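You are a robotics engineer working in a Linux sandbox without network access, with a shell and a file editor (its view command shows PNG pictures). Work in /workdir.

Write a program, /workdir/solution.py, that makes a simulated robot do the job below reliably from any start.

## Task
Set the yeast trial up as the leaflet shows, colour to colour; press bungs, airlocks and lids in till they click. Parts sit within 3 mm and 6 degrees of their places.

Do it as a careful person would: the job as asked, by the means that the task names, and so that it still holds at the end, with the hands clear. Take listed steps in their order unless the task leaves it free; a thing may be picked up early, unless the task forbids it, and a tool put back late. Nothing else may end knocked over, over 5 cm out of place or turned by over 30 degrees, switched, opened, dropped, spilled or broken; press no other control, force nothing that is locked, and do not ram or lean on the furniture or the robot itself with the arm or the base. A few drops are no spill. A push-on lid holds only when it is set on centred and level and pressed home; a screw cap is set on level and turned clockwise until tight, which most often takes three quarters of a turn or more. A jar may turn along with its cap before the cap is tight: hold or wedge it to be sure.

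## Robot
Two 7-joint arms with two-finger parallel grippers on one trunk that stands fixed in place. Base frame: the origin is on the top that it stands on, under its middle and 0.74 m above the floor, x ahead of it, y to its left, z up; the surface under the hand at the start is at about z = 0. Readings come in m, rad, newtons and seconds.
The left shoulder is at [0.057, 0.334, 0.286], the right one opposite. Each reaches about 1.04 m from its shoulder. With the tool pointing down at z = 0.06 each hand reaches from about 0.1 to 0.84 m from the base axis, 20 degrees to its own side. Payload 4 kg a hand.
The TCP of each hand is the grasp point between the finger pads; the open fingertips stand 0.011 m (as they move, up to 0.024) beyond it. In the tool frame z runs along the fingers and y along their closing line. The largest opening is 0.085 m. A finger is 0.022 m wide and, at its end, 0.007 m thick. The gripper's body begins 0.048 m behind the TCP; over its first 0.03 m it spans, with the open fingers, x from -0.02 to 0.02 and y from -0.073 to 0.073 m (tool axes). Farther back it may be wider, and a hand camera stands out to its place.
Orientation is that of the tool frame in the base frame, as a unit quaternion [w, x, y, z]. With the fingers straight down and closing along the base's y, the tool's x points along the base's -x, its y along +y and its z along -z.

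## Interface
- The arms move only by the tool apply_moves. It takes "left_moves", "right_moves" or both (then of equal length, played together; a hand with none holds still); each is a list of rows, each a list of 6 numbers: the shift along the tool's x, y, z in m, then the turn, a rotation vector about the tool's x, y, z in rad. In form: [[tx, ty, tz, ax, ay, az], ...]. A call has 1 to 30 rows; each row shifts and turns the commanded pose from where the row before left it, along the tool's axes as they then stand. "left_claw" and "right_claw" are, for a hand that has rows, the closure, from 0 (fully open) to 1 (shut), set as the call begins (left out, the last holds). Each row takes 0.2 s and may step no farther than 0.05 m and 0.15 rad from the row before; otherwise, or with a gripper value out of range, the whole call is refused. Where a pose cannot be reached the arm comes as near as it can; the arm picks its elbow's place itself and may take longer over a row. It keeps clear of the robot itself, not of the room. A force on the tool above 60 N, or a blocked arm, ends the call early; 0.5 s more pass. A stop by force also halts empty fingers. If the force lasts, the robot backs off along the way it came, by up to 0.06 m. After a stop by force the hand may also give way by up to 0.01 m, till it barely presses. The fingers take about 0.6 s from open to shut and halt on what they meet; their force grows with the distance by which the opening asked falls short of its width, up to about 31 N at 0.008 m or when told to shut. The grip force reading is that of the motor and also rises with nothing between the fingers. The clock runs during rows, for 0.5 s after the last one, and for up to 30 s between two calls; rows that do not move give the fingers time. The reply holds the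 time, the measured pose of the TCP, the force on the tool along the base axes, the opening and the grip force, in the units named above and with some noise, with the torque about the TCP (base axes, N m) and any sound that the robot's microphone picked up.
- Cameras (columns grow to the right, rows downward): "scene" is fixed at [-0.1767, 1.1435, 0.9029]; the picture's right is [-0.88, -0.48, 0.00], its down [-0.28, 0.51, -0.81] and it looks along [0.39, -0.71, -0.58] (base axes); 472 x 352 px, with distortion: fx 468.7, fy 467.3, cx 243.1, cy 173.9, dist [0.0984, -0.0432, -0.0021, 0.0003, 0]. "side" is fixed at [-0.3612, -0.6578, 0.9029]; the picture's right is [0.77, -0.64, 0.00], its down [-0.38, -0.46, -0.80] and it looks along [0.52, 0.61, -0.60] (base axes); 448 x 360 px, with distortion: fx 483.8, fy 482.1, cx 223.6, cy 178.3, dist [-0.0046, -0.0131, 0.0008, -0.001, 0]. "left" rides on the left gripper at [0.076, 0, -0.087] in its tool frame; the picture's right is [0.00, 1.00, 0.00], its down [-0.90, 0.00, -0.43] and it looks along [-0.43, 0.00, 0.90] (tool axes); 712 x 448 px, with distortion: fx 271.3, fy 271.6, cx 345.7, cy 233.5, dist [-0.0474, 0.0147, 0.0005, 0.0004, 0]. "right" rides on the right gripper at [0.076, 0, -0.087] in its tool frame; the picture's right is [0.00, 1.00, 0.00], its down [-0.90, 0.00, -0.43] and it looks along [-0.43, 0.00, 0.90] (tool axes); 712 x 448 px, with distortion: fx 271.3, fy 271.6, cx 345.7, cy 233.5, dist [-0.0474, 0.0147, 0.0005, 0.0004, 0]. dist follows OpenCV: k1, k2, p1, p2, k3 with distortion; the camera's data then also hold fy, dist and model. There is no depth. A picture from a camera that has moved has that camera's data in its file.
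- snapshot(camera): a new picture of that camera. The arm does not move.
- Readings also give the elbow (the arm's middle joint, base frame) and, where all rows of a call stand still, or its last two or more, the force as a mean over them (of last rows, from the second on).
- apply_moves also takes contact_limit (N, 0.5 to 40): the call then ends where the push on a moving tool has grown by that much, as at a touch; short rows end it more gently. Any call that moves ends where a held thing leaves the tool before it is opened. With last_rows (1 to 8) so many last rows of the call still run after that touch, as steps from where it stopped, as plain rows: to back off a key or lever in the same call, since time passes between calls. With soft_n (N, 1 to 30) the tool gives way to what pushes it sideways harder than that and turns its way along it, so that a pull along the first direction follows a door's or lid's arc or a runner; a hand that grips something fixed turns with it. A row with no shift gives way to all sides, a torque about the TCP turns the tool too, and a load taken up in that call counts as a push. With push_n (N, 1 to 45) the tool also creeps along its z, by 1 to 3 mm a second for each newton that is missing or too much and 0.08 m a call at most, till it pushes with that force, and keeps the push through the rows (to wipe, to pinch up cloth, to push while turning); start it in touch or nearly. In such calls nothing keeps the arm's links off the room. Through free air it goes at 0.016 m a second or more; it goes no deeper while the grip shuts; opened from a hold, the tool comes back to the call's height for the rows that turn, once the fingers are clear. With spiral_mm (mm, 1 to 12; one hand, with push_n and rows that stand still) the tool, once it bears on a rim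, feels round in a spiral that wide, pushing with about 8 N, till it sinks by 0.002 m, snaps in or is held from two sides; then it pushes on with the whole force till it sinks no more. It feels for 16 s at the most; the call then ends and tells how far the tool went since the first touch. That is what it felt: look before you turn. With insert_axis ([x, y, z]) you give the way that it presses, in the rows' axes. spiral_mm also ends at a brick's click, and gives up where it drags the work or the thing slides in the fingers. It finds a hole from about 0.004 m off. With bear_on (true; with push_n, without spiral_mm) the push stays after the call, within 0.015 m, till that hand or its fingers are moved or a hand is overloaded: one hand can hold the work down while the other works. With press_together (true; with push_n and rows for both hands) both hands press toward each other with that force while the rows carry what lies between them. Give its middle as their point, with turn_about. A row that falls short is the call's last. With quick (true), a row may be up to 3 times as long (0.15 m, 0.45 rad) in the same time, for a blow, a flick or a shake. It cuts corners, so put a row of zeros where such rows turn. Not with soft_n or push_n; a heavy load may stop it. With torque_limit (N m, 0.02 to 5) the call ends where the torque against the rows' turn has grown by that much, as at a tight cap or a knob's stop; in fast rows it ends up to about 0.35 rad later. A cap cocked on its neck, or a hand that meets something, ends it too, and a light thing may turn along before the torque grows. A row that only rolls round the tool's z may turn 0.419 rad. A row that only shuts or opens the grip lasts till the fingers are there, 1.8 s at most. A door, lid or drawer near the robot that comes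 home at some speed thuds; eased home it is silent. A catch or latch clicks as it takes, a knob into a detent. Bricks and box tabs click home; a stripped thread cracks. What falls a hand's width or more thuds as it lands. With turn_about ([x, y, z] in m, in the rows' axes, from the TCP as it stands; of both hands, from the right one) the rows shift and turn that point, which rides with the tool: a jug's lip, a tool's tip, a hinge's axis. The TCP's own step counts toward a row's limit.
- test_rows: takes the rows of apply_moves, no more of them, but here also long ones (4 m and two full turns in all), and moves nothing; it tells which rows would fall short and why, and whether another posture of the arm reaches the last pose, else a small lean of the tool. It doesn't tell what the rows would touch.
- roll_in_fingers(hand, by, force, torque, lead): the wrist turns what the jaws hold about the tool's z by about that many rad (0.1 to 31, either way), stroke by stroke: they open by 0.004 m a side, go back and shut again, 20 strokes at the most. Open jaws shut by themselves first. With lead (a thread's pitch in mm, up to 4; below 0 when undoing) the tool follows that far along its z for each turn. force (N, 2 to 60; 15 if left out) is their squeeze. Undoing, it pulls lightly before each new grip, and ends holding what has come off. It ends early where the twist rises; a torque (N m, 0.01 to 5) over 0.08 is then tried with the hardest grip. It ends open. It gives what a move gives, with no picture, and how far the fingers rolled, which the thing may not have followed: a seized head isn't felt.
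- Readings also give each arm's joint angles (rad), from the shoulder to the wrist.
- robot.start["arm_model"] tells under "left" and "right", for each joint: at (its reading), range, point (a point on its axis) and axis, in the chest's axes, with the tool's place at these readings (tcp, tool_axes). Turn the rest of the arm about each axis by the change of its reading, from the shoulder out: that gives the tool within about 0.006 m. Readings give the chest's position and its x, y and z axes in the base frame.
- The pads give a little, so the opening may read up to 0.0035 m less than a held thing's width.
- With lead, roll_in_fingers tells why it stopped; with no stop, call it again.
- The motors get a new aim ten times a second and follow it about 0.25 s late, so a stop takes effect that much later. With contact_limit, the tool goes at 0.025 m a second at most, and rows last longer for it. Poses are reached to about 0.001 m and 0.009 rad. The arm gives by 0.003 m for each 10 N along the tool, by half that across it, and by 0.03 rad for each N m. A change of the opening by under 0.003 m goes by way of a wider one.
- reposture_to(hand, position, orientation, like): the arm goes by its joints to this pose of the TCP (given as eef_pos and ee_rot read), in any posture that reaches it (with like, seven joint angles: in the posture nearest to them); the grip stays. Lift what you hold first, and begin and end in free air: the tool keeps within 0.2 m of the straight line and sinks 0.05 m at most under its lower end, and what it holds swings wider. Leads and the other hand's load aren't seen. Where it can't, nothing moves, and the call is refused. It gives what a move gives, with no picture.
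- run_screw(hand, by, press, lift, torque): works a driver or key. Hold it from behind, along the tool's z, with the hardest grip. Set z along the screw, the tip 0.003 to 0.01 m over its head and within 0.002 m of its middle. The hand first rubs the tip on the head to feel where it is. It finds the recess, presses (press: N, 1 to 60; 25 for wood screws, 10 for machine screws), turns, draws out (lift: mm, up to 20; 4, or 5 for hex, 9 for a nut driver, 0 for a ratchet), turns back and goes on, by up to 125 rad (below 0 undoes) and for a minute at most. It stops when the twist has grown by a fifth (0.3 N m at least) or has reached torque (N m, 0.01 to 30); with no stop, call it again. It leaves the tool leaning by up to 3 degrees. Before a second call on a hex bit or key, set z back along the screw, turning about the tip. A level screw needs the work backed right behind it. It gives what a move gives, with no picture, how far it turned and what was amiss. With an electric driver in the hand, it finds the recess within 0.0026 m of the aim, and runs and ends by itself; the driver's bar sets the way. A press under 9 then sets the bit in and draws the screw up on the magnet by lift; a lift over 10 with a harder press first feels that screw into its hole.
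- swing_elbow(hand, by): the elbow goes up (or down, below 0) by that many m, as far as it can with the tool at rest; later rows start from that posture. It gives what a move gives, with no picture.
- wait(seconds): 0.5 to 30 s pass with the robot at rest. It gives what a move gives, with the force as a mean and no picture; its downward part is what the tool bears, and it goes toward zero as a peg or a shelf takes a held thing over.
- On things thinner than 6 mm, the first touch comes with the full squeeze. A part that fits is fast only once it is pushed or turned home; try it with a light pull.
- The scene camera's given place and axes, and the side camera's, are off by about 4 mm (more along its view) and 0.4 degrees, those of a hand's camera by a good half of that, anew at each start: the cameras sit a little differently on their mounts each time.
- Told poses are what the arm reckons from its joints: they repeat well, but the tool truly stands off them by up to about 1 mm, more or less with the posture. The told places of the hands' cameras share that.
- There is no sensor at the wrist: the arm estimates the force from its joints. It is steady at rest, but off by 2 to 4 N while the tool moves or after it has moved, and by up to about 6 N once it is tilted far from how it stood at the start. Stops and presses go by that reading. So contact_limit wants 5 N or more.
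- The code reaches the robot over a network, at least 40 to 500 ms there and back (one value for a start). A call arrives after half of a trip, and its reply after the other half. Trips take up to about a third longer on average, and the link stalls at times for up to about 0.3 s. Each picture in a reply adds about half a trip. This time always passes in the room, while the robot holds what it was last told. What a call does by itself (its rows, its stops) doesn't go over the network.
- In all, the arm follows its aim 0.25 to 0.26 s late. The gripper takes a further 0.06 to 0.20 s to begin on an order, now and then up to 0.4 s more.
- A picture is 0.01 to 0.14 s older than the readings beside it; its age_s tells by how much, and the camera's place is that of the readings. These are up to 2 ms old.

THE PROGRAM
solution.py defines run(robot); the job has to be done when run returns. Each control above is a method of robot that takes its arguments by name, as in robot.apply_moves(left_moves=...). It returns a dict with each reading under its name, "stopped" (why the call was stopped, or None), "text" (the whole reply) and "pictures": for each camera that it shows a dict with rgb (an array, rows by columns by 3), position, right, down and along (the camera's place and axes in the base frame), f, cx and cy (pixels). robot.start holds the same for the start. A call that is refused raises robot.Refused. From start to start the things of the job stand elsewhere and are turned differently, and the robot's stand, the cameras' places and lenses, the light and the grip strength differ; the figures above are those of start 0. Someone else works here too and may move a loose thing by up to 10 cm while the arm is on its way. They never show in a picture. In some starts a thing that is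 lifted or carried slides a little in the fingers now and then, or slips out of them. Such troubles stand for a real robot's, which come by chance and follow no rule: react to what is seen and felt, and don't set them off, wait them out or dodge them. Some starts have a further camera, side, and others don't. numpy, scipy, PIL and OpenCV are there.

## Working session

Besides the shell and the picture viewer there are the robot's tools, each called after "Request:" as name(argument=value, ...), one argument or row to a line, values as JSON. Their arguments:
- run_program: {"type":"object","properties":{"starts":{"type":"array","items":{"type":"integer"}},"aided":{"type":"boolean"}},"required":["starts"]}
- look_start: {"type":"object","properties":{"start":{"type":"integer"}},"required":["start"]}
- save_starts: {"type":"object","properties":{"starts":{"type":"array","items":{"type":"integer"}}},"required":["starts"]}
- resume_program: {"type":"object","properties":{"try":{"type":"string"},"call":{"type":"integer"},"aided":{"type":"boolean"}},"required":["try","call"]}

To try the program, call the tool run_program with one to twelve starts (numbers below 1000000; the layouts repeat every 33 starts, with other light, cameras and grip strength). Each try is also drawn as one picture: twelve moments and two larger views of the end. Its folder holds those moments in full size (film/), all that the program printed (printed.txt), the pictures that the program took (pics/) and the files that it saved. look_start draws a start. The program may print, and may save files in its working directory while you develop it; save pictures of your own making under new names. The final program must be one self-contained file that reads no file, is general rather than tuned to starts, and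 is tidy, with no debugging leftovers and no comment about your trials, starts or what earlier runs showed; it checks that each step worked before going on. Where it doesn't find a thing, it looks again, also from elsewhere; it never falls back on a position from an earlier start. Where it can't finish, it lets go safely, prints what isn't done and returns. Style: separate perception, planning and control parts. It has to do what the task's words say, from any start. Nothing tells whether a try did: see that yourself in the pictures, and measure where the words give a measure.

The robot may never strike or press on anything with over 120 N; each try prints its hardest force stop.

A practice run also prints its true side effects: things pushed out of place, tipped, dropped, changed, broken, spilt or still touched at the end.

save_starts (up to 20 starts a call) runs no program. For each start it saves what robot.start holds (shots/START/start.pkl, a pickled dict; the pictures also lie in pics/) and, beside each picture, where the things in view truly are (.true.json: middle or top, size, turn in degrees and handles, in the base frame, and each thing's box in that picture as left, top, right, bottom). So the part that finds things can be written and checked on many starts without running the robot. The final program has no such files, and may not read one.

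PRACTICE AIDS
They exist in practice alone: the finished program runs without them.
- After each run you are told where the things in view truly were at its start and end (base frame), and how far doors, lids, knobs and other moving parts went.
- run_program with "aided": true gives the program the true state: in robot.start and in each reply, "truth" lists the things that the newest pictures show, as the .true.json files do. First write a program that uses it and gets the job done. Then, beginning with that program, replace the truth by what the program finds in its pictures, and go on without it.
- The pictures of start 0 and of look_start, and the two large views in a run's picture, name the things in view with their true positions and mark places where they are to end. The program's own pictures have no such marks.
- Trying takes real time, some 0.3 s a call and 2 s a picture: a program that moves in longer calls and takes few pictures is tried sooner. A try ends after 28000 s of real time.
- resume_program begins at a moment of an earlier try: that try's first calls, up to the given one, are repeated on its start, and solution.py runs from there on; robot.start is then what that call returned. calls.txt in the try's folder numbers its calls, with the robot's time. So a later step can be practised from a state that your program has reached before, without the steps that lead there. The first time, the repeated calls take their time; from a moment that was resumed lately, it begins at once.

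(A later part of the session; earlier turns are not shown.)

```bash
cd /workdir; cat src/a2_model.py src/a3_scene.py src/b3_eyes.py
```

```text
# =============================================================================
# The parts and the workplace
# =============================================================================

COLOURS = ("red", "yellow", "blue")
STEPS = ("bottle", "bung", "airlock", "bell", "lid")
CARRIERS = {"bung": "bottle", "airlock": "bung", "bell": "airlock", "lid": "airlock"}


class Shape:
    """A body of revolution.  The profile runs from the foot to the top as (height, radius,
    surface of the next stretch) in mm; a surface is "tint", "label", "clear" or "hole"."""

    def __init__(self, profile, blocks, seat, depth):
        self.heights, self.radii = np.array([row[:2] for row in profile], float).T / 1000
        self.surfaces = np.array([row[2] for row in profile[:-1]])
        self.length, self.radius = self.heights[-1], self.radii.max()
        self.long = bool(self.length > 0.05)
        self.blocks = np.array(blocks) / 1000    # cylinders around it: from, to, radius
        self.seat = seat / 1000                  # its foot over the bottle's, once it is home
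        self.depth = depth / 1000                # how far it goes into what carries it
        self.normals = unit(np.stack([np.diff(self.heights), -np.diff(self.radii)], axis=1))

    def solids(self, pose):
        return [Solid.rod(*transform(pose, np.outer([low, high], Z)), radius)
                for low, high, radius in self.blocks]

    def spheres(self, pose):
        """Spheres that fill it, and points on its rims as spheres of no size."""
        ring, rows = heading(np.arange(12) * np.pi / 6), []
        for low, high, radius in self.blocks:
            rows += [(*(radius * way + height * Z), 0) for way in ring for height in (low, high)]
            if high - low > 2 * radius:
                heights = np.linspace(low + radius, high - radius, 2 + int((high - low - 2 * radius) / (0.7 * radius)))
                rows += [(0, 0, height, radius) for height in heights]
        rows = np.array(rows)
        return np.hstack([transform(pose, rows[:, :3]), rows[:, 3:]])


SHAPES = {
    "bottle": Shape([(0, 0, "juice"), (0, 27, "juice"), (4, 28, "juice"), (40, 28.3, "label"),
                     (74.5, 28.3, "juice"), (86, 28, "clear"), (95.5, 25.3, "clear"), (103.5, 21, "clear"),
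                     (114, 16.2, "clear"), (135, 16.2, "clear"), (135, 0, "")],
                    blocks=[(0, 94, 28), (94, 108, 25), (108, 135, 16.5)], seat=0, depth=30),
    "bung": Shape([(0, 0, "tint"), (0, 10.2, "tint"), (30, 13.5, "tint"), (30, 4.3, "hole"),
                   (30, 0, "")],
                  blocks=[(0, 30, 13.5)], seat=119, depth=16),
    "airlock": Shape([(0, 0, "tint"), (0, 3.7, "tint"), (20, 3.7, "tint"), (20, 7.4, "tint"),
                      (24.5, 7.4, "tint"), (31, 15.87, "tint"), (37, 15.87, "clear"), (88, 15.87, "clear"),
                      (88, 0, "")],
                     blocks=[(0, 20, 4), (20, 27, 10), (27, 88, 16)], seat=129, depth=20),
    "bell": Shape([(0, 0, "clear"), (0, 9.8, "clear"), (36, 9.8, "clear"), (36, 0, "")],
                  blocks=[(0, 36, 10)], seat=166, depth=22),
    "lid": Shape([(0, 0, "tint"), (0, 18.8, "tint"), (13, 18.8, "tint"), (13, 0, "")],
                 blocks=[(0, 13, 19)], seat=207, depth=10),
}


@dataclass(eq=False)
class Part:
    kind: str
    colour: str
    pose: np.ndarray
    placed: str = None                           # the colour of the stack that it is fitted into
    views: list = field(default_factory=list)    # pictures that show it where it now is

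    @property
    def shape(self):
        return SHAPES[self.kind]

    @property
    def axis(self):
        return self.pose[:3, 2]

    @property
    def middle(self):
        return self.pose[:3, 3] + self.axis * self.shape.length / 2

    @property
    def top(self):
        return self.pose[:3, 3] + self.axis * self.shape.length

    @property
    def lies(self):
        return abs(self.axis[2]) < 0.6

    @property
    def leans(self):
        """Whether it neither stands nor lies level."""
        return 0.16 < abs(self.axis[2]) < 0.99

    def solids(self):
        return self.shape.solids(self.pose)


class Bench:
    """The fixed furniture, in the frame of the bottle holder: x away from the robot."""

    BOARD_TOP, HOLE_FLOOR, HOLDER_TOP = 0.012, 0.020, 0.050
    HOLE_PITCH, HOLE_RADIUS = 0.092, 0.0295
    BOARD = (-0.225, -0.43, -0.05), (0.105, 0.43, BOARD_TOP)
    TABLE = (-0.47, -0.6, -0.05), (0.33, 0.6, 0.0)

    def __init__(self, pose):
        self.pose = pose
        self.ground = Solid.box(pose, (-1, -1.5, -0.2), (0.4, 1.5, 0.0))
        self.board = Solid.box(pose, *self.BOARD)
        self.table = Solid.box(pose, *self.TABLE)
        self.holder = Solid.box(pose, (-0.046, -0.145, 0), (0.046, 0.145, self.HOLDER_TOP))
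        self.sockets = [Solid.box(pose, (0.027, y - 0.013, 0), (0.053, y + 0.013, 0.035))
                        for y in (-0.2, -0.28, -0.36)]
        leaflet = pose @ frame([0.122, 0, 0.1], [0.193, 0, 0.265], X)
        self.stand = [Solid.box(pose, (0.121, -0.237, 0.087), (0.33, 0.237, 0.104)),
                      Solid.box(pose, (0.132, 0.217, 0), (0.33, 0.233, 0.09)),
                      Solid.box(pose, (0.132, -0.233, 0), (0.33, -0.217, 0.09)),
                      Solid.box(leaflet, (-0.006, -0.237, 0.005), (0.025, 0.237, 0.345))]
        self.room = [Solid.box(pose, (0.32, -1.5, 0), (0.6, 1.5, 1.5)),         # wall
                     Solid.box(pose, (0.11, -1.5, 0.65), (0.6, -0.11, 1.5)),    # shelves on it
                     Solid.box(pose, (-0.5, -1.5, 0), (0.6, -0.605, 0.2))]      # next worktop
        self.furniture = [self.holder, *self.sockets, *self.stand]

    def solids(self):
        return [self.ground, self.board, *self.furniture, *self.room]

    def hole(self, index):
        """Pose of a bottle that stands in a hole; they count from the left."""
        return self.pose @ frame([0, (1 - index) * self.HOLE_PITCH, self.HOLE_FLOOR])

    def height(self, points):
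        """Height of the table, or the board on it, under these points."""
        return np.where(self.board.distance(points * [1, 1, 0]) < 0, self.BOARD_TOP, 0.0)

    def off_board(self, points):
        """How far these points are outside the board's edge, and the way away from it."""
        gap, ahead, left = (self.board.distance(points * [1, 1, 0] + 1e-4 * way) for way in (0 * Z, X, Y))
        return gap, unit(np.stack([ahead - gap, left - gap, 0 * gap], axis=-1))


CAMERA_POST = [Solid.rod([0, 0, 0], [0, 0, 0.055], 0.054),
               Solid.box(np.eye(4), (-0.115, -0.03, 0.05), (0.058, 0.03, 0.12)),
               Solid.rod([-0.01, 0, 0.12], [-0.2, 0, 0.75], 0.03)]

FULL_OPENING = 0.085
CAMERA_MOUNT = frame([0.0757, 0, -0.0875], [-0.4303, 0, 0.9027], Y)


def fingertip_reach(opening):
    """How far the fingertips stand beyond the TCP; the fingers close on an arc."""
    return np.sqrt(0.05715 ** 2 - (opening / 2 - 0.0051) ** 2) - 0.0322


class Scene:
    """What is known of the workplace."""

    # Until the bench is found: a layer of parts, and a leaflet and shelves all along the wall.
    UNSEEN = [Solid.box(np.eye(4), (0.08, -1, -0.1), (1, 1, 0.16)),
              Solid.box(np.eye(4), (0.46, -1.5, 0.65), (1, 0.1, 1.5)),
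              Solid.box(frame([0.44, 0, 0.1], [0.193, 0, 0.265], X), (0, -1, 0), (0.3, 1, 0.35)),
              Solid.box(np.eye(4), (0.66, -1.5, 0), (1, 1.5, 1.5))]

    def __init__(self):
        self.bench = None
        self.order = COLOURS    # of the holes, from the left
        self.parts = []
        self.doubted = []       # parts that may not be where they were seen, till they are found again
        self.ghosts = []        # solids to be kept clear of that are no known part

    def solids(self, but=()):
        if self.bench is None:
            return list(self.UNSEEN)
        parts = [part for part in self.parts + self.doubted if part not in but]
        return self.bench.solids() + self.ghosts + [solid for part in parts for solid in part.solids()]

    def doubt(self, parts):
        self.doubted += [part for part in self.parts if part in parts]
        self.parts = [part for part in self.parts if part not in parts]

    def loose(self, kind=None):
        return [part for part in self.parts if not part.placed and kind in (None, part.kind)]

    def missing(self, kind):
        """The colours of the parts of this kind whose place isn't known; bells have none."""
        known = [part.colour for part in self.parts if part.kind == kind]
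        return [None] * (3 - len(known)) if kind == "bell" else [colour for colour in COLOURS if colour not in known]

    def fitted(self, kind, colour):
        return next((part for part in self.parts if (part.kind, part.placed) == (kind, colour)), None)

    def carrier(self, kind, colour):
        """The part that this one is fitted into; None for a bottle."""
        return self.fitted(CARRIERS.get(kind), colour)

    def mouth(self, kind, colour):
        """The middle of the opening that takes this part."""
        if kind == "bottle":
            return self.bench.hole(self.order.index(colour))[:3, 3] + SHAPES[kind].depth * Z
        return self.carrier(kind, colour).top

    def seat(self, kind, colour):
        """Where this part is when the hand lets go of it."""
        return frame(self.mouth(kind, colour) - SHAPES[kind].depth * Z)

    def stack(self, point):
        """The fitted parts under a point."""
        return [part for part in self.parts if part.placed and norm((part.middle - point)[:2]) < 0.03]

    def finished_stacks(self):
        """The room that the trial takes up once it is complete."""
        return [solid for index in range(3) for shape in SHAPES.values()
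                for solid in shape.solids(shifted(self.bench.hole(index), shape.seat * Z))]


def read_holder(views, bench, solids):
    """The colours of the labels on the holder's front, from the left."""
    patch = np.array([(-0.0465, y, z) for y in np.linspace(-0.03, 0.03, 13) for z in np.linspace(0.02, 0.042, 6)])
    seen = np.zeros((3, 3))
    for index, view in itertools.product(range(3), views):
        points = transform(bench.pose, patch + (1 - index) * Bench.HOLE_PITCH * Y)
        facing = -unit(view.eye - points[0]) @ bench.pose[:3, 0]
        looks = view.pixels(view.looks, points[view.sees(points, solids)])
        seen[index] += max(facing - 0.15, 0) * looks[:, :PALE].sum(axis=0) / (255 * len(patch))
    # Labels that are hidden leave the order that the leaflet shows, which is that of COLOURS.
    order = max(itertools.permutations(range(3)), key=lambda order: (seen + 0.02 * np.eye(3))[range(3), order].sum())
    return tuple(COLOURS[k] for k in order)


class Eyes:
    """Takes pictures with the hand cameras and keeps the scene up to date with them."""

    # What is plain to see comes first and is then left out.  A bell may look like a bit of anything.
    SEARCH_ORDER = [*itertools.product((0.46, 0.34), ("bottle", "airlock", "lid", "bung")), (0.42, "bell")]

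    def __init__(self, body, arms, scene):
        self.body, self.arms, self.scene = body, arms, scene
        self.mounts, self.wood = {}, {}

    def shot(self, hand):
        """A picture, the tool pose that goes with it, and what of the robot is in its way."""
        picture, other = self.body.picture(hand), other_hand(hand)
        tool = frame(picture["position"], picture["along"], picture["right"]) @ invert(CAMERA_MOUNT)
        tool[:3, 3] = self.body.pose(hand)[:3, 3]
        occluders = (gripper_solids(tool, self.body.opening(hand)) + CAMERA_POST
                     + [arm.column() for arm in self.arms.values()]
                     + self.arms[other].solids(self.body.joints(other))
                     + self.arms[hand].solids(self.body.joints(hand))[:1])
        return picture, tool, occluders

    def calibrate(self, hand, shots):
        """Find the camera's true place and its colour cast from shots with open fingers."""
        mount, support = find_mount([picture for picture, _, _ in shots])
        self.mounts[hand] = mount if support > 0.3 else CAMERA_MOUNT
        self.wood[hand] = wood_chroma([View(picture, tool @ mount, occluders) for picture, tool, occluders in shots])

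    def view(self, hand, shot=None):
        picture, tool, occluders = shot or self.shot(hand)
        view = View(picture, tool @ self.mounts[hand], occluders)
        view.tool = tool
        view.classify(self.wood[hand])
        return view

    def discover(self, views, around=None, radius=1.0):
        """Search the views for the parts that are missing, and add those that are found."""
        search = Search(views, self.scene.bench, self.scene.parts + self.scene.doubted, around, radius)
        for least_support, kind in self.SEARCH_ORDER:
            if self.scene.missing(kind):
                self.scene.parts += search.find(kind, self.scene.missing(kind), least_support)

    def vanished(self, view, but=()):
        """The loose parts that this view should show and doesn't."""
        gone = []
        for part in self.scene.loose():
            if part in but or norm(part.middle - view.eye) > 0.4:
                continue
            others = [other for other in self.scene.parts if other is not part and norm(other.middle - view.eye) < 0.5]
            fitter = Fitter([view], self.scene.bench, others)
            if fitter.evidence.visible(part.kind, part.pose) > 0.6 and not fitter.confirms(part):
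                gone.append(part)
        return gone

    def refit(self, part, view):
        """Fit a loose part anew with a closer view.  Tells whether it is still about there."""
        others = [other for other in self.scene.parts if other is not part and norm(other.middle - part.middle) < 0.25]
        fitter = Fitter([view], self.scene.bench, others)
        fits = [fitter.settle(part.kind, part.colour, part.pose, reaches) for reaches in ((6, 3), (14, 6, 3))]
        pose, support = max(fits, key=lambda fit: fit[1])
        if support < 0.3:
            return False
        shift = norm(Part(part.kind, part.colour, pose).middle - part.middle)
        part.views = [view] + (part.views[:13] if shift < 0.005 else [])
        fitter = Fitter(part.views, self.scene.bench, others)
        part.pose, support = fitter.settle(part.kind, part.colour, pose, (4, 3))
        part.pose = fitter.right_way_round(part)
        return support > 0.3 and fitter.match(part.kind, part.colour, part.pose) > 0.3

    def orient(self, part, views):
        """Settle which way round a loose part is, with these further views of it."""
        part.views = views + part.views
        others = [other for other in self.scene.parts if other is not part]
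        part.pose = Fitter(part.views, self.scene.bench, others).right_way_round(part)

    def in_hand(self, part, view, expected):
        """The pose on the tool of the part between the fingers, and how plainly it shows.
        The pads centre it and leave it free to slide along them.  A long part may swing, too;
        a short one shows too little to tell a swing from a slide."""
        outline, tool = part_outline(part.kind, part.colour), view.tool
        expected, long = tool @ expected, part.shape.long
        ends = np.outer([0, part.shape.length], Z)
        pivot = np.clip((tool[:3, 3] - expected[:3, 3]) @ expected[:3, 2], 0, part.shape.length) * Z
        shift, swing = ((0.003, 0.0004, 0.003), 0.1) if long else ((0.0002, 0.0003, 0.001), 0.005)
        spread = covariance(shift, (0.005, swing, 0.005), tool[:3, :3])

        def slide(pose):
            return norm(transform(pose, ends) - transform(expected, ends)).mean()

        def fit(start, freedom, reaches):
            """Gives a rating, in which a slide counts as unlikely, and the pose."""
            pose = align(start, outline, [view], pivot, spread * freedom ** 2, reaches)[0]
            return view.outline_strength(outline, pose) - 0.1 * np.tanh(slide(pose) / 0.006), pose
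        fits = [fit(expected, 0.1, (3, 2)), fit(expected, 0.3, (6, 3, 2)), fit(expected, 1, (8, 4, 2))]
        if max(rating for rating, _ in fits) < 0.7:
            swings = (-0.2, 0, 0.2) if long else (0,)
            fits += [fit(shifted(turned(expected, swing * tool[:3, 1], tool[:3, 3]), by * tool[:3, 2]),
                         0.3 if long else 1, (6, 3, 2)) for swing in swings for by in np.linspace(-0.009, 0.009, 7)]
        rating, pose = max(fits, key=lambda result: result[0])
        if long and slide(pose) > 0.0015:
            pose = fit(pose, 1.5, (4, 3, 2, 2))[1]
        return invert(tool) @ pose, rating

    def refit_stack(self, part, views):
        """Measure the topmost part of a stack.  Gives the share of its outline that is found."""
        hiding = [self.scene.bench.holder]
        for other in self.scene.parts:
            inside = (part.kind, part.placed) == ("bell", other.placed)
            if other.placed and other is not part and other.kind != "bell" and not inside:
                hiding += other.solids()
        top = part.shape.length * Z
        expected = frame(part.top * [1, 1, 0] + (Bench.HOLE_FLOOR + part.shape.seat) * Z)
        spread = covariance([0.003, 0.003, 0.001], [0.015, 0.015, 0.015])
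        outline = part_outline(part.kind, part.colour, hiding)
        pose, support = align(part.pose, outline, views, top, spread, (8, 4, 2), expected)
        if support > 0.25:
            part.pose = pose
        return support

    def refit_holder(self, views):
        """The holder's pose as these views have it, which is how their hand has to go."""
        bench = self.scene.bench
        hiding = [solid for part in self.scene.parts if part.placed for solid in part.solids()]
        pose, support = align(bench.pose, holes_outline(hiding), views, Bench.HOLDER_TOP * Z,
                              covariance([0.002, 0.002, 0.001], [1e-5, 1e-5, 0.005]), (6, 3, 2))
        return pose if support > 0.25 else bench.pose
```

```bash
cd /workdir; cat src/d_control.py; cat dev/un.py; ls runs/029_start163 | head; ls runs/029_start163/pics | wc -l
```

```text
# =============================================================================
# Control
# =============================================================================


class Setback(Exception):
    """A step did not go as planned; the caller looks again and tries anew."""

    def __init__(self, reason, lost=()):
        super().__init__(reason)
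        self.lost = lost    # the parts that are not where they were thought to be


class Body:
    """The robot's controls in terms of poses in the base frame."""

    MAX_ROWS = 30

    def __init__(self, robot):
        self.robot = robot
        self.readings = robot.start
        self.aim = {hand: self.pose(hand) for hand in HANDS}
        self.sounds = []

    def pose(self, hand):
        w, *vector = self.readings[hand + "_ee_rot"]
        pose = frame(self.readings[hand + "_eef_pos"])
        pose[:3, :3] = rotation_matrix(2 * np.arctan2(norm(vector), w) * unit(vector))
        return pose

    def joints(self, hand):
        return np.array(self.readings[hand + "_joint angles"])

    def opening(self, hand):
        return self.readings[hand + "_gripper_width"]

    def squeeze(self, hand):
        return self.readings[hand + "_gripper_force"]

    def lag(self, hand):
        """How far the hand is held up over where it was sent; the arm acts as a spring."""
        return self.pose(hand)[2, 3] - self.aim[hand][2, 3]

    def heard(self, sound):
        return self.sounds.count(sound)

    def picture(self, hand):
        return self.robot.snapshot(camera=hand)["pictures"][hand]

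    def _take(self, reply):
        self.readings = reply
        for text in reply["text"].splitlines():
            if text.startswith("heard:"):
                self.sounds += [word.strip() for word in text[len("heard:"):].split(",")]

    def track(self, hand, poses, opening=None, touch=None):
        """Run through the poses, one row each.  Tells whether the last one was reached."""
        options = {}
        if opening is not None:
            options[hand + "_claw"] = float(np.clip(1 - opening / FULL_OPENING, 0, 1))
        if touch is not None:
            options["contact_limit"] = touch
        poses = np.concatenate([line(a, b, 0.048, 0.146) for a, b in zip([self.aim[hand], *poses], poses)])
        for first in range(0, len(poses), self.MAX_ROWS):
            part = np.array([self.aim[hand], *poses[first:first + self.MAX_ROWS]])
            steps = invert(part[:-1]) @ part[1:]
            rows = np.hstack([steps[:, :3, 3], rotation_vector(steps[:, :3, :3])])
            self._take(self.robot.apply_moves(**{hand + "_moves": rows.tolist()}, **options))
            distance, angle = separation(self.pose(hand), part[-1])
            if self.readings["stopped"] or distance > 0.012 or angle > 0.06:
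                self.aim[hand] = self.pose(hand)
                return False
            self.aim[hand] = part[-1]
        return True

    def move(self, hand, goal, step=0.04, opening=None, touch=None):
        return self.track(hand, line(self.aim[hand], goal, step), opening, touch)

    def shift(self, hand, by, step=0.04, touch=None):
        return self.move(hand, shifted(self.aim[hand], by), step, touch=touch)

    def correct(self, hand, goal, step=0.02, touch=None):
        """Move by what separates the measured pose from the goal, which cancels sag."""
        return self.move(hand, goal @ invert(self.pose(hand)) @ self.aim[hand], step, touch=touch)

    def relax(self, hand):
        if self.lag(hand) > 0.0025:
            self.shift(hand, self.lag(hand) * Z)

    def grip(self, hand, opening):
        self.track(hand, [self.aim[hand]], opening)
        return self.opening(hand)

    def reposture(self, hand, pose, q):
        turn = cv2.Rodrigues(pose[:3, :3])[0].ravel()
        quaternion = np.append(np.cos(norm(turn) / 2), np.sin(norm(turn) / 2) * unit(turn))
        self._take(self.robot.reposture_to(hand=hand, position=pose[:3, 3].tolist(),
                                           orientation=quaternion.tolist(), like=q.tolist()))
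        arrived = not self.readings["stopped"] and separation(self.pose(hand), pose)[0] < 0.01
        self.aim[hand] = pose if arrived else self.pose(hand)
        return arrived


class Mover:
    """Takes the hands from place to place, one at a time, around everything known."""

    def __init__(self, body, planner):
        self.body, self.planner = body, planner
        self.loads = {}    # hand: the part that it holds, and that part's pose on the tool
        self.parked = set()

    def spheres(self, hand, opening=None):
        """What rides on the tool, with the fingers as they are and as they are about to be."""
        spheres = [HAND_SPHERES, finger_spheres(self.body.opening(hand))]
        if opening is not None:
            spheres.append(finger_spheres(opening))
        if hand in self.loads:
            part, pose = self.loads[hand]
            spheres.append(part.shape.spheres(pose))
        return np.vstack(spheres)

    def surroundings(self, hand, but=()):
        held = [part for part, _ in self.loads.values()]
        return self.planner.surroundings(hand, (*held, *but), self.body.joints(other_hand(hand)))

    def engage(self, hand):
        """Get the other arm out of this one's way."""
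        if other_hand(hand) not in self.parked:
            self.park(other_hand(hand))
        self.parked.discard(hand)

    def park(self, hand):
        self.travel(hand, self.planner.parking(hand)[0])
        self.parked.add(hand)

    def travel(self, hand, goal, opening=None):
        """Go to the goal by rows where the arm then keeps a good posture, else by its joints."""
        body, planner, arm = self.body, self.planner, self.planner.arms[hand]
        solids, spheres, q = self.surroundings(hand), self.spheres(hand, opening), body.joints(hand)
        chain = planner.route(hand, q, goal, spheres, solids)
        if chain is None:
            raise Setback("found no clear way")

        def require(arrived):
            if not arrived:
                raise Setback("the arm was stopped on its way")
        rows = []
        for (here, posture), (pose, next_posture) in itertools.pairwise([(body.aim[hand], q), *chain]):
            line_up = planner.joint_line(hand, posture, next_posture, 0.04)
            poses = [*arm.forward(line_up)[0][1:-1], pose]
            passed = arm.follow(q, poses)
            least = min(0.015, planner.gap(hand, line_up, spheres, solids).min() - 0.004)
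            if (passed is not None and arm.alike(passed[-1], next_posture)
                    and planner.arm_gap(hand, passed, solids).min() > least):
                rows, q = rows + poses, passed[-1]
                continue
            require(not rows or body.track(hand, rows))
            swing = planner.joint_line(hand, body.joints(hand), next_posture, 0.015)
            if rows and planner.gap(hand, swing, spheres, solids).min() < least:
                require(self.swing(hand, here, posture))
            require(self.swing(hand, pose, next_posture))
            rows, q = [], body.joints(hand)
        if rows or opening is not None:
            require(body.track(hand, rows or [goal], opening))

    def swing(self, hand, pose, posture, halvings=2):
        """Go by the joints; in halves, if the whole way is refused.  Tells whether it arrived."""
        try:
            return self.body.reposture(hand, pose, posture)
        except self.body.robot.Refused:
            half = (self.body.joints(hand) + posture) / 2
            ends = (self.planner.arms[hand].forward(half)[0][0], half), (pose, posture)
            return halvings > 0 and all(self.swing(hand, *end, halvings - 1) for end in ends)

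    def steady(self, hand, goal):
        """Work the measured pose onto the goal, against friction in the joints."""
        for _ in range(4):
            distance, angle = separation(self.body.pose(hand), goal)
            if distance < 0.0004 and angle < 0.012:
                break
            self.body.correct(hand, goal)

    def withdraw(self, hand):
        """If the hand is close to something, draw it back or up, whichever leads into the open."""
        pose, spheres, solids = self.body.aim[hand], self.spheres(hand), self.surroundings(hand)
        if self.planner.hand_gap(hand, pose, spheres, solids) < 0.015:
            distances = (0.01, 0.025, 0.045, 0.07)
            ways = [np.array([shifted(pose, distance * way) for distance in distances]) for way in (Z, -pose[:3, 2])]
            self.body.track(hand, max(ways[::1 if hand in self.loads else -1],
                                      key=lambda way: self.planner.hand_gap(hand, way, spheres, solids, 0.005).sum()))

    def aim_camera(self, hand, eyes, target):
        """Bring the hand's camera to one of the eyes, facing the target.  Tells whether it could."""
        self.engage(hand)
        pose = self.planner.viewpoint(hand, self.body.joints(hand), eyes, target,
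                                      self.spheres(hand, FULL_OPENING), self.surroundings(hand))
        if pose is not None:
            self.travel(hand, pose, FULL_OPENING)
        return pose is not None


# views from an unaided run's pics
from rp import *
def pics(run):
    out=[]
    for f in sorted(glob.glob(rdir(run)+'/pics/*.json')):
        b=os.path.basename(f)[:-5]
        if 'true' in b or b.split('_')[1] not in HANDS or b[:3]=='000': continue
        J=json.load(open(f)); out.append(dict(n=int(b.split('_')[0]),hand=b.split('_')[1],J=J,f=f[:-4]+'png'))
    return out
def pic(x): return dict(x['J'],rgb=cv2.imread(x['f'])[...,::-1].copy())
def tool_of(x): J=x['J']; return frame(J['position'],J['along'],J['right'])@invert(CAMERA_MOUNT)
def calib(P,hand):
    X_=[x for x in P if x['hand']==hand][:5]; m=find_mount([pic(x) for x in X_])[0]
    return m,wood_chroma([View(pic(x),tool_of(x)@m,gripper_solids(tool_of(x),.085)) for x in X_])
def uview(x,cal,opening=.085):
    T=tool_of(x); v=View(pic(x),T@cal[0],gripper_solids(T,opening)); v.tool=T; v.classify(cal[1]); return v
calls.txt
film
film.png
pics
printed.txt
solution.py
222
```

```bash
cd /workdir; cut -c1-170 runs/029_start163/calls.txt | sed -n 1,110p; ls runs/029_start163/pics | grep png | tr '\n' ' '
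```

```text
1 4.1 s apply_moves
2 10.8 s apply_moves
3 11.1 s snapshot
4 13.4 s apply_moves
5 13.8 s snapshot
6 16.6 s apply_moves
7 16.9 s snapshot
8 19.0 s apply_moves
9 19.4 s snapshot
10 22.0 s apply_moves
11 22.4 s snapshot
12 24.5 s apply_moves
13 24.8 s snapshot
14 30.8 s apply_moves
15 33.5 s apply_moves
16 33.8 s snapshot
17 36.7 s apply_moves
18 37.0 s snapshot
19 40.5 s apply_moves
20 40.8 s snapshot
21 43.8 s apply_moves
22 44.1 s snapshot
23 47.5 s apply_moves
24 47.8 s snapshot
25 50.0 s apply_moves
26 50.2 s snapshot
27 61.2 s apply_moves
28 65.3 s apply_moves
29 69.5 s reposture_to
30 71.2 s apply_moves
31 71.5 s snapshot
32 73.5 s apply_moves
33 73.8 s snapshot
34 76.3 s apply_moves
35 77.7 s apply_moves
36 79.1 s apply_moves
37 81.3 s apply_moves
38 82.8 s apply_moves
39 89.2 s apply_moves
40 93.8 s apply_moves
41 94.1 s snapshot
42 96.2 s apply_moves
43 96.5 s snapshot
44 98.3 s apply_moves
45 98.6 s snapshot
46 103.9 s apply_moves
47 104.2 s snapshot
48 106.3 s apply_moves
49 106.6 s snapshot
50 109.1 s apply_moves
51 109.4 s snapshot
52 113.5 s apply_moves
53 113.8 s snapshot
54 118.8 s reposture_to
55 119.8 s apply_moves
56 120.2 s snapshot
57 122.3 s apply_moves
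58 122.6 s snapshot
59 125.2 s apply_moves
60 125.5 s snapshot
61 128.1 s apply_moves
62 128.4 s snapshot
63 130.4 s apply_moves
64 130.7 s snapshot
65 136.3 s apply_moves
66 136.6 s snapshot
67 139.3 s apply_moves
68 139.7 s snapshot
69 141.9 s apply_moves
70 142.2 s snapshot
71 149.3 s apply_moves
72 154.5 s apply_moves
73 154.8 s snapshot
74 157.8 s apply_moves
75 158.1 s snapshot
76 161.5 s apply_moves
77 161.8 s snapshot
78 166.8 s reposture_to
79 167.9 s apply_moves
80 168.2 s snapshot
81 170.2 s apply_moves
82 170.5 s snapshot
83 172.7 s apply_moves
84 173.0 s snapshot
85 179.8 s apply_moves
86 180.2 s snapshot
87 187.0 s apply_moves
88 187.3 s snapshot
89 189.3 s apply_moves
90 189.6 s snapshot
91 195.7 s apply_moves
92 196.0 s snapshot
93 198.2 s apply_moves
94 198.5 s snapshot
95 205.5 s apply_moves
96 209.3 s apply_moves
97 209.6 s snapshot
98 221.2 s apply_moves
99 222.4 s apply_moves
100 224.9 s apply_moves
101 225.3 s snapshot
102 227.2 s apply_moves
103 227.5 s snapshot
104 229.7 s apply_moves
105 231.1 s apply_moves
106 232.5 s apply_moves
107 234.3 s apply_moves
108 234.6 s snapshot
109 238.9 s apply_moves
110 239.3 s snapshot
000_left.png 000_right.png 000_scene.png 000_side.png 004_right.png 006_right.png 009_right.png 011_right.png 014_right.png 016_right.png 020_left.png 023_left.png 025_left.png 028_left.png 030_left.png 033_left.png 040_right.png 042_right.png 053_left.png 056_left.png 058_left.png 061_left.png 063_left.png 065_left.png 068_left.png 072_left.png 074_left.png 077_left.png 079_left.png 081_left.png 084_left.png 086_left.png 088_left.png 092_right.png 095_right.png 097_right.png 101_right.png 103_right.png 105_right.png 108_right.png 110_right.png 112_right.png 115_right.png 117_right.png 121_right.png 126_left.png 128_left.png 134_left.png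 136_left.png 138_left.png 140_left.png 152_left.png 155_left.png 157_left.png 162_left.png 165_left.png 167_left.png 169_left.png 181_left.png 183_left.png 185_left.png 191_left.png 193_left.png 195_left.png 197_left.png 206_left.png 211_right.png 213_right.png 218_right.png 220_right.png 222_right.png 225_right.png 237_right.png 241_left.png 243_left.png 248_left.png 250_left.png 252_left.png 255_left.png 267_left.png 272_right.png 274_right.png 279_right.png 283_right.png 285_right.png 287_right.png 295_right.png 299_left.png 301_left.png 303_left.png 305_left.png 308_left.png 310_left.png 312_left.png 314_left.png 317_left.png 319_left.png 321_left.png 323_left.png 326_right.png 329_right.png 331_right.png 334_right.png 336_right.png 338_right.png 340_right.png 343_right.png 345_right.png 347_right.png 349_right.png 351_right.png 
```

```bash
cd /workdir; cat src/b2_finding.py
```

```text
def part_outline(kind, colour, solids=()):
    """The outline function of a part: its silhouette, creases and changes of surface."""
    shape = SHAPES[kind]
    heights, radii, normals = shape.heights, shape.radii, shape.normals
    tint = COLOURS.index(colour) if colour else PALE
    own_channels = np.array([{"tint": tint, "label": tint, "hole": ANY}.get(surface, PALE)
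                             for surface in shape.surfaces])
    counts = np.maximum(12, (2 * np.pi * radii / 0.0025).astype(int))
    ring = np.repeat(np.arange(1, len(radii) - 1), counts[1:-1])
    ring_angles = np.concatenate([np.arange(count) * 2 * np.pi / count for count in counts[1:-1]])
    bend = normals[ring - 1, 0] * normals[ring, 1] - normals[ring - 1, 1] * normals[ring, 0]
    counts = np.ceil(np.diff(heights) / 0.0025).astype(int)
    face = np.repeat(np.arange(len(counts)), counts)
    share = np.concatenate([(np.arange(count) + 0.5) / max(count, 1) for count in counts])

    def outline(pose, view):
        local = frame(pose[:3, 3], pose[:3, 2], view.eye - pose[:3, 3] + 1e-6)
        eye = transform(invert(local), view.eye[None])[0]
        channels = own_channels
        if kind == "bell" and abs(pose[2, 2]) > 0.7:    # its wall then takes on the colour of the wood
            channels = np.where(normals[:, 0] > 0.5, ANY, PALE)

        # Rings, where a face toward the camera meets one away from it, or an unlike one.
        radial = heading(ring_angles)
        on_rings = radii[ring, None] * radial + heights[ring, None] * Z
        below, above = (normals[k, :1] * radial + normals[k, 1:] * Z for k in (ring - 1, ring))
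        sight = unit(eye - on_rings)
        lower, upper = dot(below, sight), dot(above, sight)
        rim = (lower * upper < 0) & (bend > 0.05)
        both = np.minimum(lower, upper) > 0.1
        seam = both & (channels[ring - 1] != channels[ring])
        crease = both & ~seam & (bend > 0.6)
        upper_counts = np.where(rim, upper > 0, channels[ring] == tint)
        side = np.where(rim[:, None], below + above,
                        np.cross(np.cross(Z, radial), above) * np.where(upper_counts, 1, -1)[:, None])
        across = unit(np.cross(np.cross(Z, radial), sight))
        across *= np.sign(dot(across, side))[:, None]
        kinds = np.where(crease, ANY, np.where(upper_counts, channels[ring], channels[ring - 1]))
        keep = rim | seam | crease
        found = [(on_rings[keep], across[keep], kinds[keep])]

        # Lines along the faces, where the line of sight grazes them.
        height = heights[face] + share * np.diff(heights)[face]
        radius = radii[face] + share * np.diff(radii)[face]
        cosine = (radius - normals[face, 1] / normals[face, 0] * (eye[2] - height)) / max(eye[0], 1e-6)
        keep = np.abs(cosine) < 0.98
        for sign in (-1, 1):
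            radial = heading(sign * np.arccos(cosine[keep]))
            found.append((radius[keep, None] * radial + height[keep, None] * Z,
                          normals[face[keep], :1] * radial + normals[face[keep], 1:] * Z,
                          channels[face[keep]]))
        points, outward, kinds = (np.concatenate(column) for column in zip(*found))

        rays = points + np.arange(0.003, shape.length, 0.005)[:, None, None] * unit(eye - points)
        inside = norm(rays[..., :2]) < np.interp(rays[..., 2], heights, radii) - 0.0007
        points = transform(local, points)
        keep = ~inside.any(axis=0) & view.sees(points, solids)
        return points[keep], outward[keep] @ local[:3, :3].T, kinds[keep]
    return outline


def holes_outline(solids=()):
    """The outline function of the holder: the rims of its three holes."""
    radial = np.tile(heading(np.arange(48) * np.pi / 24), (3, 1))
    rims = (Bench.HOLE_RADIUS * radial + Bench.HOLDER_TOP * Z
            + np.repeat([-1, 0, 1], 48)[:, None] * Bench.HOLE_PITCH * Y)

    def outline(pose, view):
        points, outward = transform(pose, rims), radial @ pose[:3, :3].T
        sight = unit(points - view.eye)
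        outward = unit(np.cross(np.cross(Z, outward), sight))
        keep = view.sees(points, solids)
        return points[keep], outward[keep], np.full(keep.sum(), ANY)
    return outline


class Evidence:
    """What a set of views shows at points in space, leaving out what is explained already."""

    def __init__(self, views, shown, hidden):
        self.views = list(views)
        self.masks = [view.area(shown, hidden) for view in self.views]

    def explain(self, solids):
        for view, mask in zip(self.views, self.masks):
            for solid in solids:
                view.paint(mask, solid.hull(), 0)

    def samples(self, points):
        """For each view that has any of the points: it, their looks (0 to 1) and weights."""
        for view, mask in zip(self.views, self.masks):
            pixels, inside = view.project(points)
            if inside.any():
                column, row = np.moveaxis(np.round(pixels * inside[..., None]).astype(int), -1, 0)
                offset = points - view.eye
                yield (view, view.looks[row, column] / np.float32(255),
                       inside * mask[row, column] * 0.3 ** 2 / dot(offset, offset))

    def mean_looks(self, points):
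        total, weight = np.zeros(points.shape[:-1] + (4,)), np.full(points.shape[:-1], 0.02)
        for _, looks, weights in self.samples(points):
            total += looks * weights[..., None]
            weight += weights
        return total / weight[..., None]

    def visible(self, kind, pose):
        """The largest share of a part that any of the views would show."""
        points = transform(pose, surface_samples(kind)[0])
        return max((np.mean(weights > 0) for _, _, weights in self.samples(points)), default=0.0)

    def match(self, kind, poses):
        """How well a part fits at these poses (0 to 1), for each of the three colours."""
        points, normals, areas, surfaces = surface_samples(kind)
        points, normals = transform(poses, points), normals @ np.swapaxes(poses[:, :3, :3], 1, 2)
        coloured = np.isin(surfaces, ("tint", "label"))
        # Pale plastic takes on the colour of the wood unless it faces up.
        areas = areas * np.where(coloured, 1, 0.4 + 1.2 * np.maximum(normals[..., 2], 0))
        total, weight = np.zeros(points.shape[:2] + (4,)), np.zeros(points.shape[:2])
        for view, looks, weights in self.samples(points):
            weights = weights * areas * np.maximum(dot(normals, unit(view.eye - points)), 0)
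            total += looks * weights[..., None]
            weight += weights
        own, pale = total[..., :PALE], total[..., PALE:]
        fit = np.select([surfaces[:, None] == surface for surface in ("tint", "label", "juice")],
                        [own, 2 * own, np.maximum(pale, weight[..., None] * [0, 0.6, 0])], pale + 0.45 * own)
        weight += 0.03 * areas
        factors = [fit[:, group].sum(axis=1) / weight[:, group].sum(axis=1, keepdims=True)
                   for group in (coloured, ~coloured) if group.any()]
        return np.prod(np.minimum(factors, 1.1), axis=0) ** (1 / len(factors))


@functools.cache
def surface_samples(kind):
    """Points spread over a part, with their normals, shares of its area and surfaces."""
    shape = SHAPES[kind]
    spacing = np.sqrt(shape.radius * (shape.length + shape.radius) / 11)
    rows = []
    for k, surface in enumerate(shape.surfaces):
        rise, spread = np.diff(shape.heights)[k], np.diff(shape.radii)[k]
        area = np.hypot(rise, spread) * np.pi * (2 * shape.radii[k] + spread)
        count = int(np.ceil(area / spacing ** 2 * (1.7 if surface in ("tint", "label") else 1)))
        for i in range(count * (surface != "hole")):
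            share, radial = (i + 0.5) / count, heading(np.array(len(rows) * GOLDEN_ANGLE))
            radius = shape.radii[k] + share * spread
            rows.append((radius * radial + (shape.heights[k] + share * rise) * Z,
                         shape.normals[k, 0] * radial + shape.normals[k, 1] * Z,
                         area / count * radius / (shape.radii[k] + spread / 2), surface))
    points, normals, areas, surfaces = (np.array(column) for column in zip(*rows))
    return points, normals, areas / areas.sum(), surfaces


def grid(low, high, step):
    x, y = np.meshgrid(np.arange(low[0], high[0], step), np.arange(low[1], high[1], step), indexing="ij")
    return np.stack([x, y, np.zeros_like(x)], axis=-1)


def wood_chroma(views):
    """The chroma of the table top, which takes up most of what lies ahead of the robot."""
    points = grid((0.14, -0.45), (0.46, 0.45), 0.008).reshape(-1, 3)
    samples = [view.pixels(view.rgb, points[view.sees(points)]) for view in views]
    return np.median(chroma(np.concatenate(samples)), axis=0)


def find_bench(views):
    """Look for three pale hole floors in a row with wood around them."""
    step = 0.004
    points = grid((0.1, -0.6), (0.7, 0.6), step)
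    evidence = Evidence(views, [Solid.box(np.eye(4), (0, -0.8, -0.01), (0.8, 0.8, 0))], [])
    pale = evidence.mean_looks(points + Bench.HOLE_FLOOR * Z)[..., PALE].astype(np.float32)
    distance = norm(grid((-0.05, -0.05), (0.052, 0.052), step)[:25, :25] + [0.002, 0.002, 0])
    disc, ring = distance < 0.024, (distance > 0.036) & (distance < 0.05)
    holes = cv2.filter2D(pale, -1, (disc / disc.sum() - 1.5 * ring / ring.sum()).astype(np.float32))
    candidates = []
    for yaw in np.radians(np.arange(-30, 31, 3)):
        dx, dy = heading(yaw + np.pi / 2)[:2] * Bench.HOLE_PITCH / step
        row = [cv2.warpAffine(holes, np.array([[1, 0, k * dy], [0, 1, k * dx]]), holes.shape[::-1])
               for k in (-1, 0, 1)]
        score = np.mean(row, axis=0) + np.min(row, axis=0)
        best = np.unravel_index(score.argmax(), score.shape)
        candidates.append((score[best], frame(points[best], Z, heading(yaw))))
    score, pose = max(candidates, key=lambda candidate: candidate[0])
    near = [view for view in views if norm(view.eye - pose[:3, 3]) < 0.52]
    pose, support = align(pose, holes_outline(), near, 0.05 * Z,
                          covariance([0.01, 0.01, 1e-5], [1e-5, 1e-5, 0.05]), (6, 3, 2))
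    return Bench(pose) if score > 0.2 and support > 0.25 else None


def resting_poses(kind, bench, points, yaws=None):
    """Poses of a part with its middle over these points: upright, or lying along the yaws."""
    shape = SHAPES[kind]
    radius, half = shape.radius, shape.length / 2
    if yaws is None:
        axes, heights = Z, bench.height(points) + half
        if kind == "lid":    # over the board's edge it tips till its rim meets the table
            gap, outward = bench.off_board(points)
            tilts = np.radians(np.linspace(39, 19, 11))
            gaps = Bench.BOARD_TOP / np.tan(tilts) - radius * np.cos(tilts) + half * np.sin(tilts)
            tilt = np.interp(gap, gaps, tilts) * (gap > 0) * (gap < radius)
            axes = np.cos(tilt)[:, None] * Z + np.sin(tilt)[:, None] * outward
            heights = bench.height(points) + half * np.cos(tilt) + radius * np.sin(tilt)
    else:
        bearing = points + heading(yaws) * shape.length * {"airlock": 0.08, "bottle": -0.1}.get(kind, 0)
        radius, slope = (0.012, 0.1) if kind == "bung" else (radius, 0)
        axes, heights = unit(heading(yaws) + slope * Z), bench.height(bearing) + radius
    return frame(points * [1, 1, 0] + heights[:, None] * Z - half * axes, axes)


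def flipped(kind, pose):
    """The part in the same place, end for end."""
    return frame(transform(pose, SHAPES[kind].length * Z[None])[0], -pose[:3, 2])


DISC = np.sqrt((np.arange(40) + 0.5) / 40)[:, None] * heading(np.arange(40) * GOLDEN_ANGLE)


def looks_closed(part, end, view):
    """Above zero if this end of a bell or lid looks closed; the end's x axis points to the camera."""
    def colours(points):
        return 1.0 + view.pixels(view.rgb, transform(end, points))

    def shade(points):
        return np.median(colours(points).mean(axis=1))
    middle = 0.0035 * DISC
    if part.kind == "lid":    # the open end has a dark groove
        return np.log(shade(0.0142 * unit(DISC)) / shade(middle) / 0.75)
    side = part.shape.radius * X - np.linspace(0.006, 0.03, 9)[:, None] * Z
    if not part.lies:    # the open end is darker than the side
        return np.log(shade(middle) / shade(side) / 0.8)
    # Both ends of a lying bell are in shade, but the closed one is even and is tinted by the wood.
    tint = max(np.median(colours(middle) @ [1, 0, -1]), 1) / shade(side) / max(view.wood.sum(), 0.3)
    unevenness = min(np.log(colours(0.008 * DISC + [x, y, 0]).mean(axis=1) + 5).std()
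                     for x in np.linspace(-0.002, 0.002, 5) for y in (-0.001, 0, 0.001))
    return np.log(tint / 0.24) - np.log(unevenness / 0.145 + 1e-3)


class Fitter:
    """Fits loose parts to what a set of views shows."""

    def __init__(self, views, bench, known):
        self.views, self.bench = list(views), bench
        self.solids = [solid for part in known for solid in part.solids()]
        stand = [replace(solid, half=np.add(solid.half, 0.004)) for solid in bench.stand]
        self.evidence = Evidence(views, [bench.table], [bench.holder, *stand, *self.solids])

    def add(self, part):
        self.solids += part.solids()
        self.evidence.explain(part.solids())

    def match(self, kind, colour, pose):
        """How well the part fits there; a place that suits another colour better counts as none."""
        scores = self.evidence.match(kind, pose[None])[0]
        own = scores[COLOURS.index(colour)] if colour else scores.min()
        return own if colour is None or own >= scores.max() else -1.0

    def confirms(self, part):
        """Whether the part shows in the views, within a few millimetres of where it is known."""
        if self.match(part.kind, part.colour, part.pose) > 0.55:
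            return True
        pose, support = self.settle(part.kind, part.colour, part.pose)
        return support > 0.33 and norm(Part(part.kind, part.colour, pose).middle - part.middle) < 0.008

    def _rest(self, kind, pose):
        """The pose at rest that is nearest to this one."""
        middle, axis = transform(pose, SHAPES[kind].length / 2 * Z[None]), pose[:3, 2]
        if abs(axis[2]) < 0.6:
            return resting_poses(kind, self.bench, middle, np.arctan2(axis[1:2], axis[:1]))[0]
        upright = resting_poses(kind, self.bench, middle)[0]
        return upright if axis[2] > 0 else flipped(kind, upright)

    def settle(self, kind, colour, pose, reaches=(6, 3)):
        """Gives the best pose near this one, and how much of its outline is found."""
        middle = SHAPES[kind].length / 2 * Z
        point = transform(pose, middle[None])
        fixed = [solid for solid in (self.bench.board, *self.bench.furniture, *self.solids)
                 if solid.distance(point[0]) < 0.15]
        views = sorted(self.views, key=lambda view: norm(view.eye - point[0]) + 0.3 * ~view.sees(point, fixed)[0])
        outline = part_outline(kind, colour, fixed)

        def fit(start, rise, lean, reaches):
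            spread = covariance([0.01, 0.01, rise], [lean, lean, 0.3])
            return align(start, outline, views[:4], middle, spread, reaches)

        def fit_at_rest(start, reaches):
            start = self._rest(kind, start)
            if not Part(kind, colour, start).leans:
                return fit(start, 0.0001, 0.002, reaches)
            return fit(self._rest(kind, fit(start, 0.001, 0.03, reaches)[0]), 0.0003, 0.02, (3, 2))
        loose = fit(pose, 0.003, 0.1, reaches)[0]
        level, support = max(fit_at_rest(loose, (4, 2)), fit_at_rest(pose, reaches), key=lambda result: result[1])
        if self._may_lean(kind, loose):
            loose, loose_support = fit(loose, 0.002, 0.1, (3, 2))
            if 0.85 * loose_support > support and self._may_lean(kind, loose):
                return loose, loose_support
        return level, support

    def right_way_round(self, part):
        """The part's pose, end for end if need be.  Bells and lids have the same outline both ways."""
        if part.kind not in ("bell", "lid"):
            return part.pose
        totals, weights = np.zeros(2), np.full(2, 5.0)
        for view in self.views:
            sight = view.eye - part.middle
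            facing = unit(sight) @ part.axis
            end = backed(frame(part.middle, np.copysign(1, facing) * part.axis, sight), -part.shape.length / 2)
            probes = transform(end, np.vstack([0.004 * DISC, part.shape.radius * X - part.shape.length / 2 * Z]))
            if view.sees(probes, self.bench.furniture + self.solids).all():
                weight = ramp(abs(facing), 0.35, 0.55) / dot(sight, sight)
                totals[int(facing > 0)] += weight * np.clip(looks_closed(part, end, view), -0.5, 0.5)
                weights[int(facing > 0)] += weight
        foot, top = totals / weights
        return part.pose if top > foot - 0.04 else flipped(part.kind, part.pose)

    def _may_lean(self, kind, pose):
        """Whether the part, at this pose, keeps above the ground and has something to lean on."""
        shape, bench = SHAPES[kind], self.bench
        rings = shape.radii[1:-1, None, None] * heading(np.arange(12) * np.pi / 6) + shape.heights[1:-1, None, None] * Z
        points = transform(pose, rings.reshape(-1, 3))
        ground = bench.height(points)
        propped = np.ptp(ground) > 0 or clearance(points, 0, bench.furniture + self.solids) < 0.004
        return propped and np.min(points[:, 2] - ground * (np.ptp(ground) == 0)) > -0.002


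class Search(Fitter):
    """Finds loose parts on the table."""

    LEAST_MATCH = 0.45
    RING = heading(np.arange(8) * np.pi / 4)

    def __init__(self, views, bench, known, around=None, radius=1.0):
        super().__init__(views, bench, known)
        low, high = np.array(bench.TABLE)
        self.points = transform(bench.pose, grid(low, high, 0.007).reshape(-1, 3))
        if around is not None:
            self.points = self.points[norm((self.points - around)[:, :2]) < radius]
        self.random = np.random.default_rng(0)

    def _guesses(self, kind):
        """Rows of x, y and yaw, which is NaN for upright, wherever there is more than wood."""
        shape, rows = SHAPES[kind], []
        channels = {"lid": slice(PALE), "bung": slice(PALE), "bell": slice(PALE, None)}.get(kind, slice(None))
        for lying in (False, True):
            height = shape.radius if lying else shape.length * 0.85
            points = self.points + (self.bench.height(self.points) + height)[:, None] * Z
            filled = self.evidence.mean_looks(points)[:, channels].sum(axis=1)
            spots = points[filled > 0.45, :2][::3 if kind == "bottle" else 1]
            yaws = np.arange(12) * np.pi / 6 if lying else [np.nan]
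            rows += [np.column_stack([spots, np.full(len(spots), yaw)]) for yaw in yaws]
        return np.vstack(rows)

    def _poses(self, kind, rows):
        points = np.column_stack([rows[:, :2], np.zeros(len(rows))])
        return np.where(np.isnan(rows[:, 2:, None]), resting_poses(kind, self.bench, points),
                        resting_poses(kind, self.bench, points, np.nan_to_num(rows[:, 2])))

    def _match(self, kind, rows):
        scores = np.empty((len(rows), 3))
        for k in range(0, len(rows), 400):
            poses = self._poses(kind, rows[k:k + 400])
            middles = transform(poses, SHAPES[kind].length / 2 * Z[None])
            taken = clearance(middles, 0, self.bench.furniture + self.solids) < 0.004
            scores[k:k + 400] = np.where(taken[:, None], -1, self.evidence.match(kind, poses))
            if kind == "bell":    # a sheen on the wood is pale, too, but all around
                around = self.evidence.mean_looks(middles + 0.03 * self.RING)[..., PALE]
                scores[k:k + 400] -= 0.7 * np.median(around, axis=1, keepdims=True)
        return scores

    def _climb(self, kind, row, channel):
        for scale in (1.5, 1, 0.5):
            rows = row + self.random.normal(size=(30, 3)) * [0.004, 0.004, 0.2] * scale
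            rows[0] = row
            row = rows[self._match(kind, rows)[:, channel].argmax()]
        return self._poses(kind, row[None])[0]

    def find(self, kind, colours, least_support):
        """The parts of this kind that are to be seen, one at the most for each colour given."""
        rows, colours, found = self._guesses(kind), list(colours), []
        scores, upright = self._match(kind, rows), np.isnan(rows[:, 2])
        for _ in range(len(colours) + 6):
            channels = [COLOURS.index(colour) if colour else 0 for colour in colours]
            if not colours or not len(rows) or scores[:, channels].max() < 0.7 * self.LEAST_MATCH:
                break
            best, choice = np.unravel_index(scores[:, channels].argmax(), (len(rows), len(channels)))
            colour, channel = colours[choice], channels[choice]
            near = norm(rows[:, :2] - rows[best, :2]) < 0.02
            starts = [self._climb(kind, rows[group][scores[group, channel].argmax()], channel)
                      for group in (near & upright, near & ~upright) if group.any()]
            if kind == "bung":
                starts += [flipped(kind, start) for start in starts]
            fits = [self.settle(kind, colour, start) for start in starts]
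            fits = [(pose, support, self.match(kind, colour, pose)) for pose, support in fits]
            pose, support, score = max(fits, key=lambda fit: fit[1] + 0.4 * fit[2])
            if score < self.LEAST_MATCH - 0.12 * (support > 0.52) or support < least_support:
                scores[near, channel] = -1
                continue
            found.append(Part(kind, colours.pop(choice), pose, views=self.views))
            found[-1].pose = self.right_way_round(found[-1])
            self.add(found[-1])
            near = norm(rows[:, :2] - rows[best, :2]) < SHAPES[kind].length + 0.05
            scores[near] = np.minimum(scores[near], self._match(kind, rows[near]))
        return found
```

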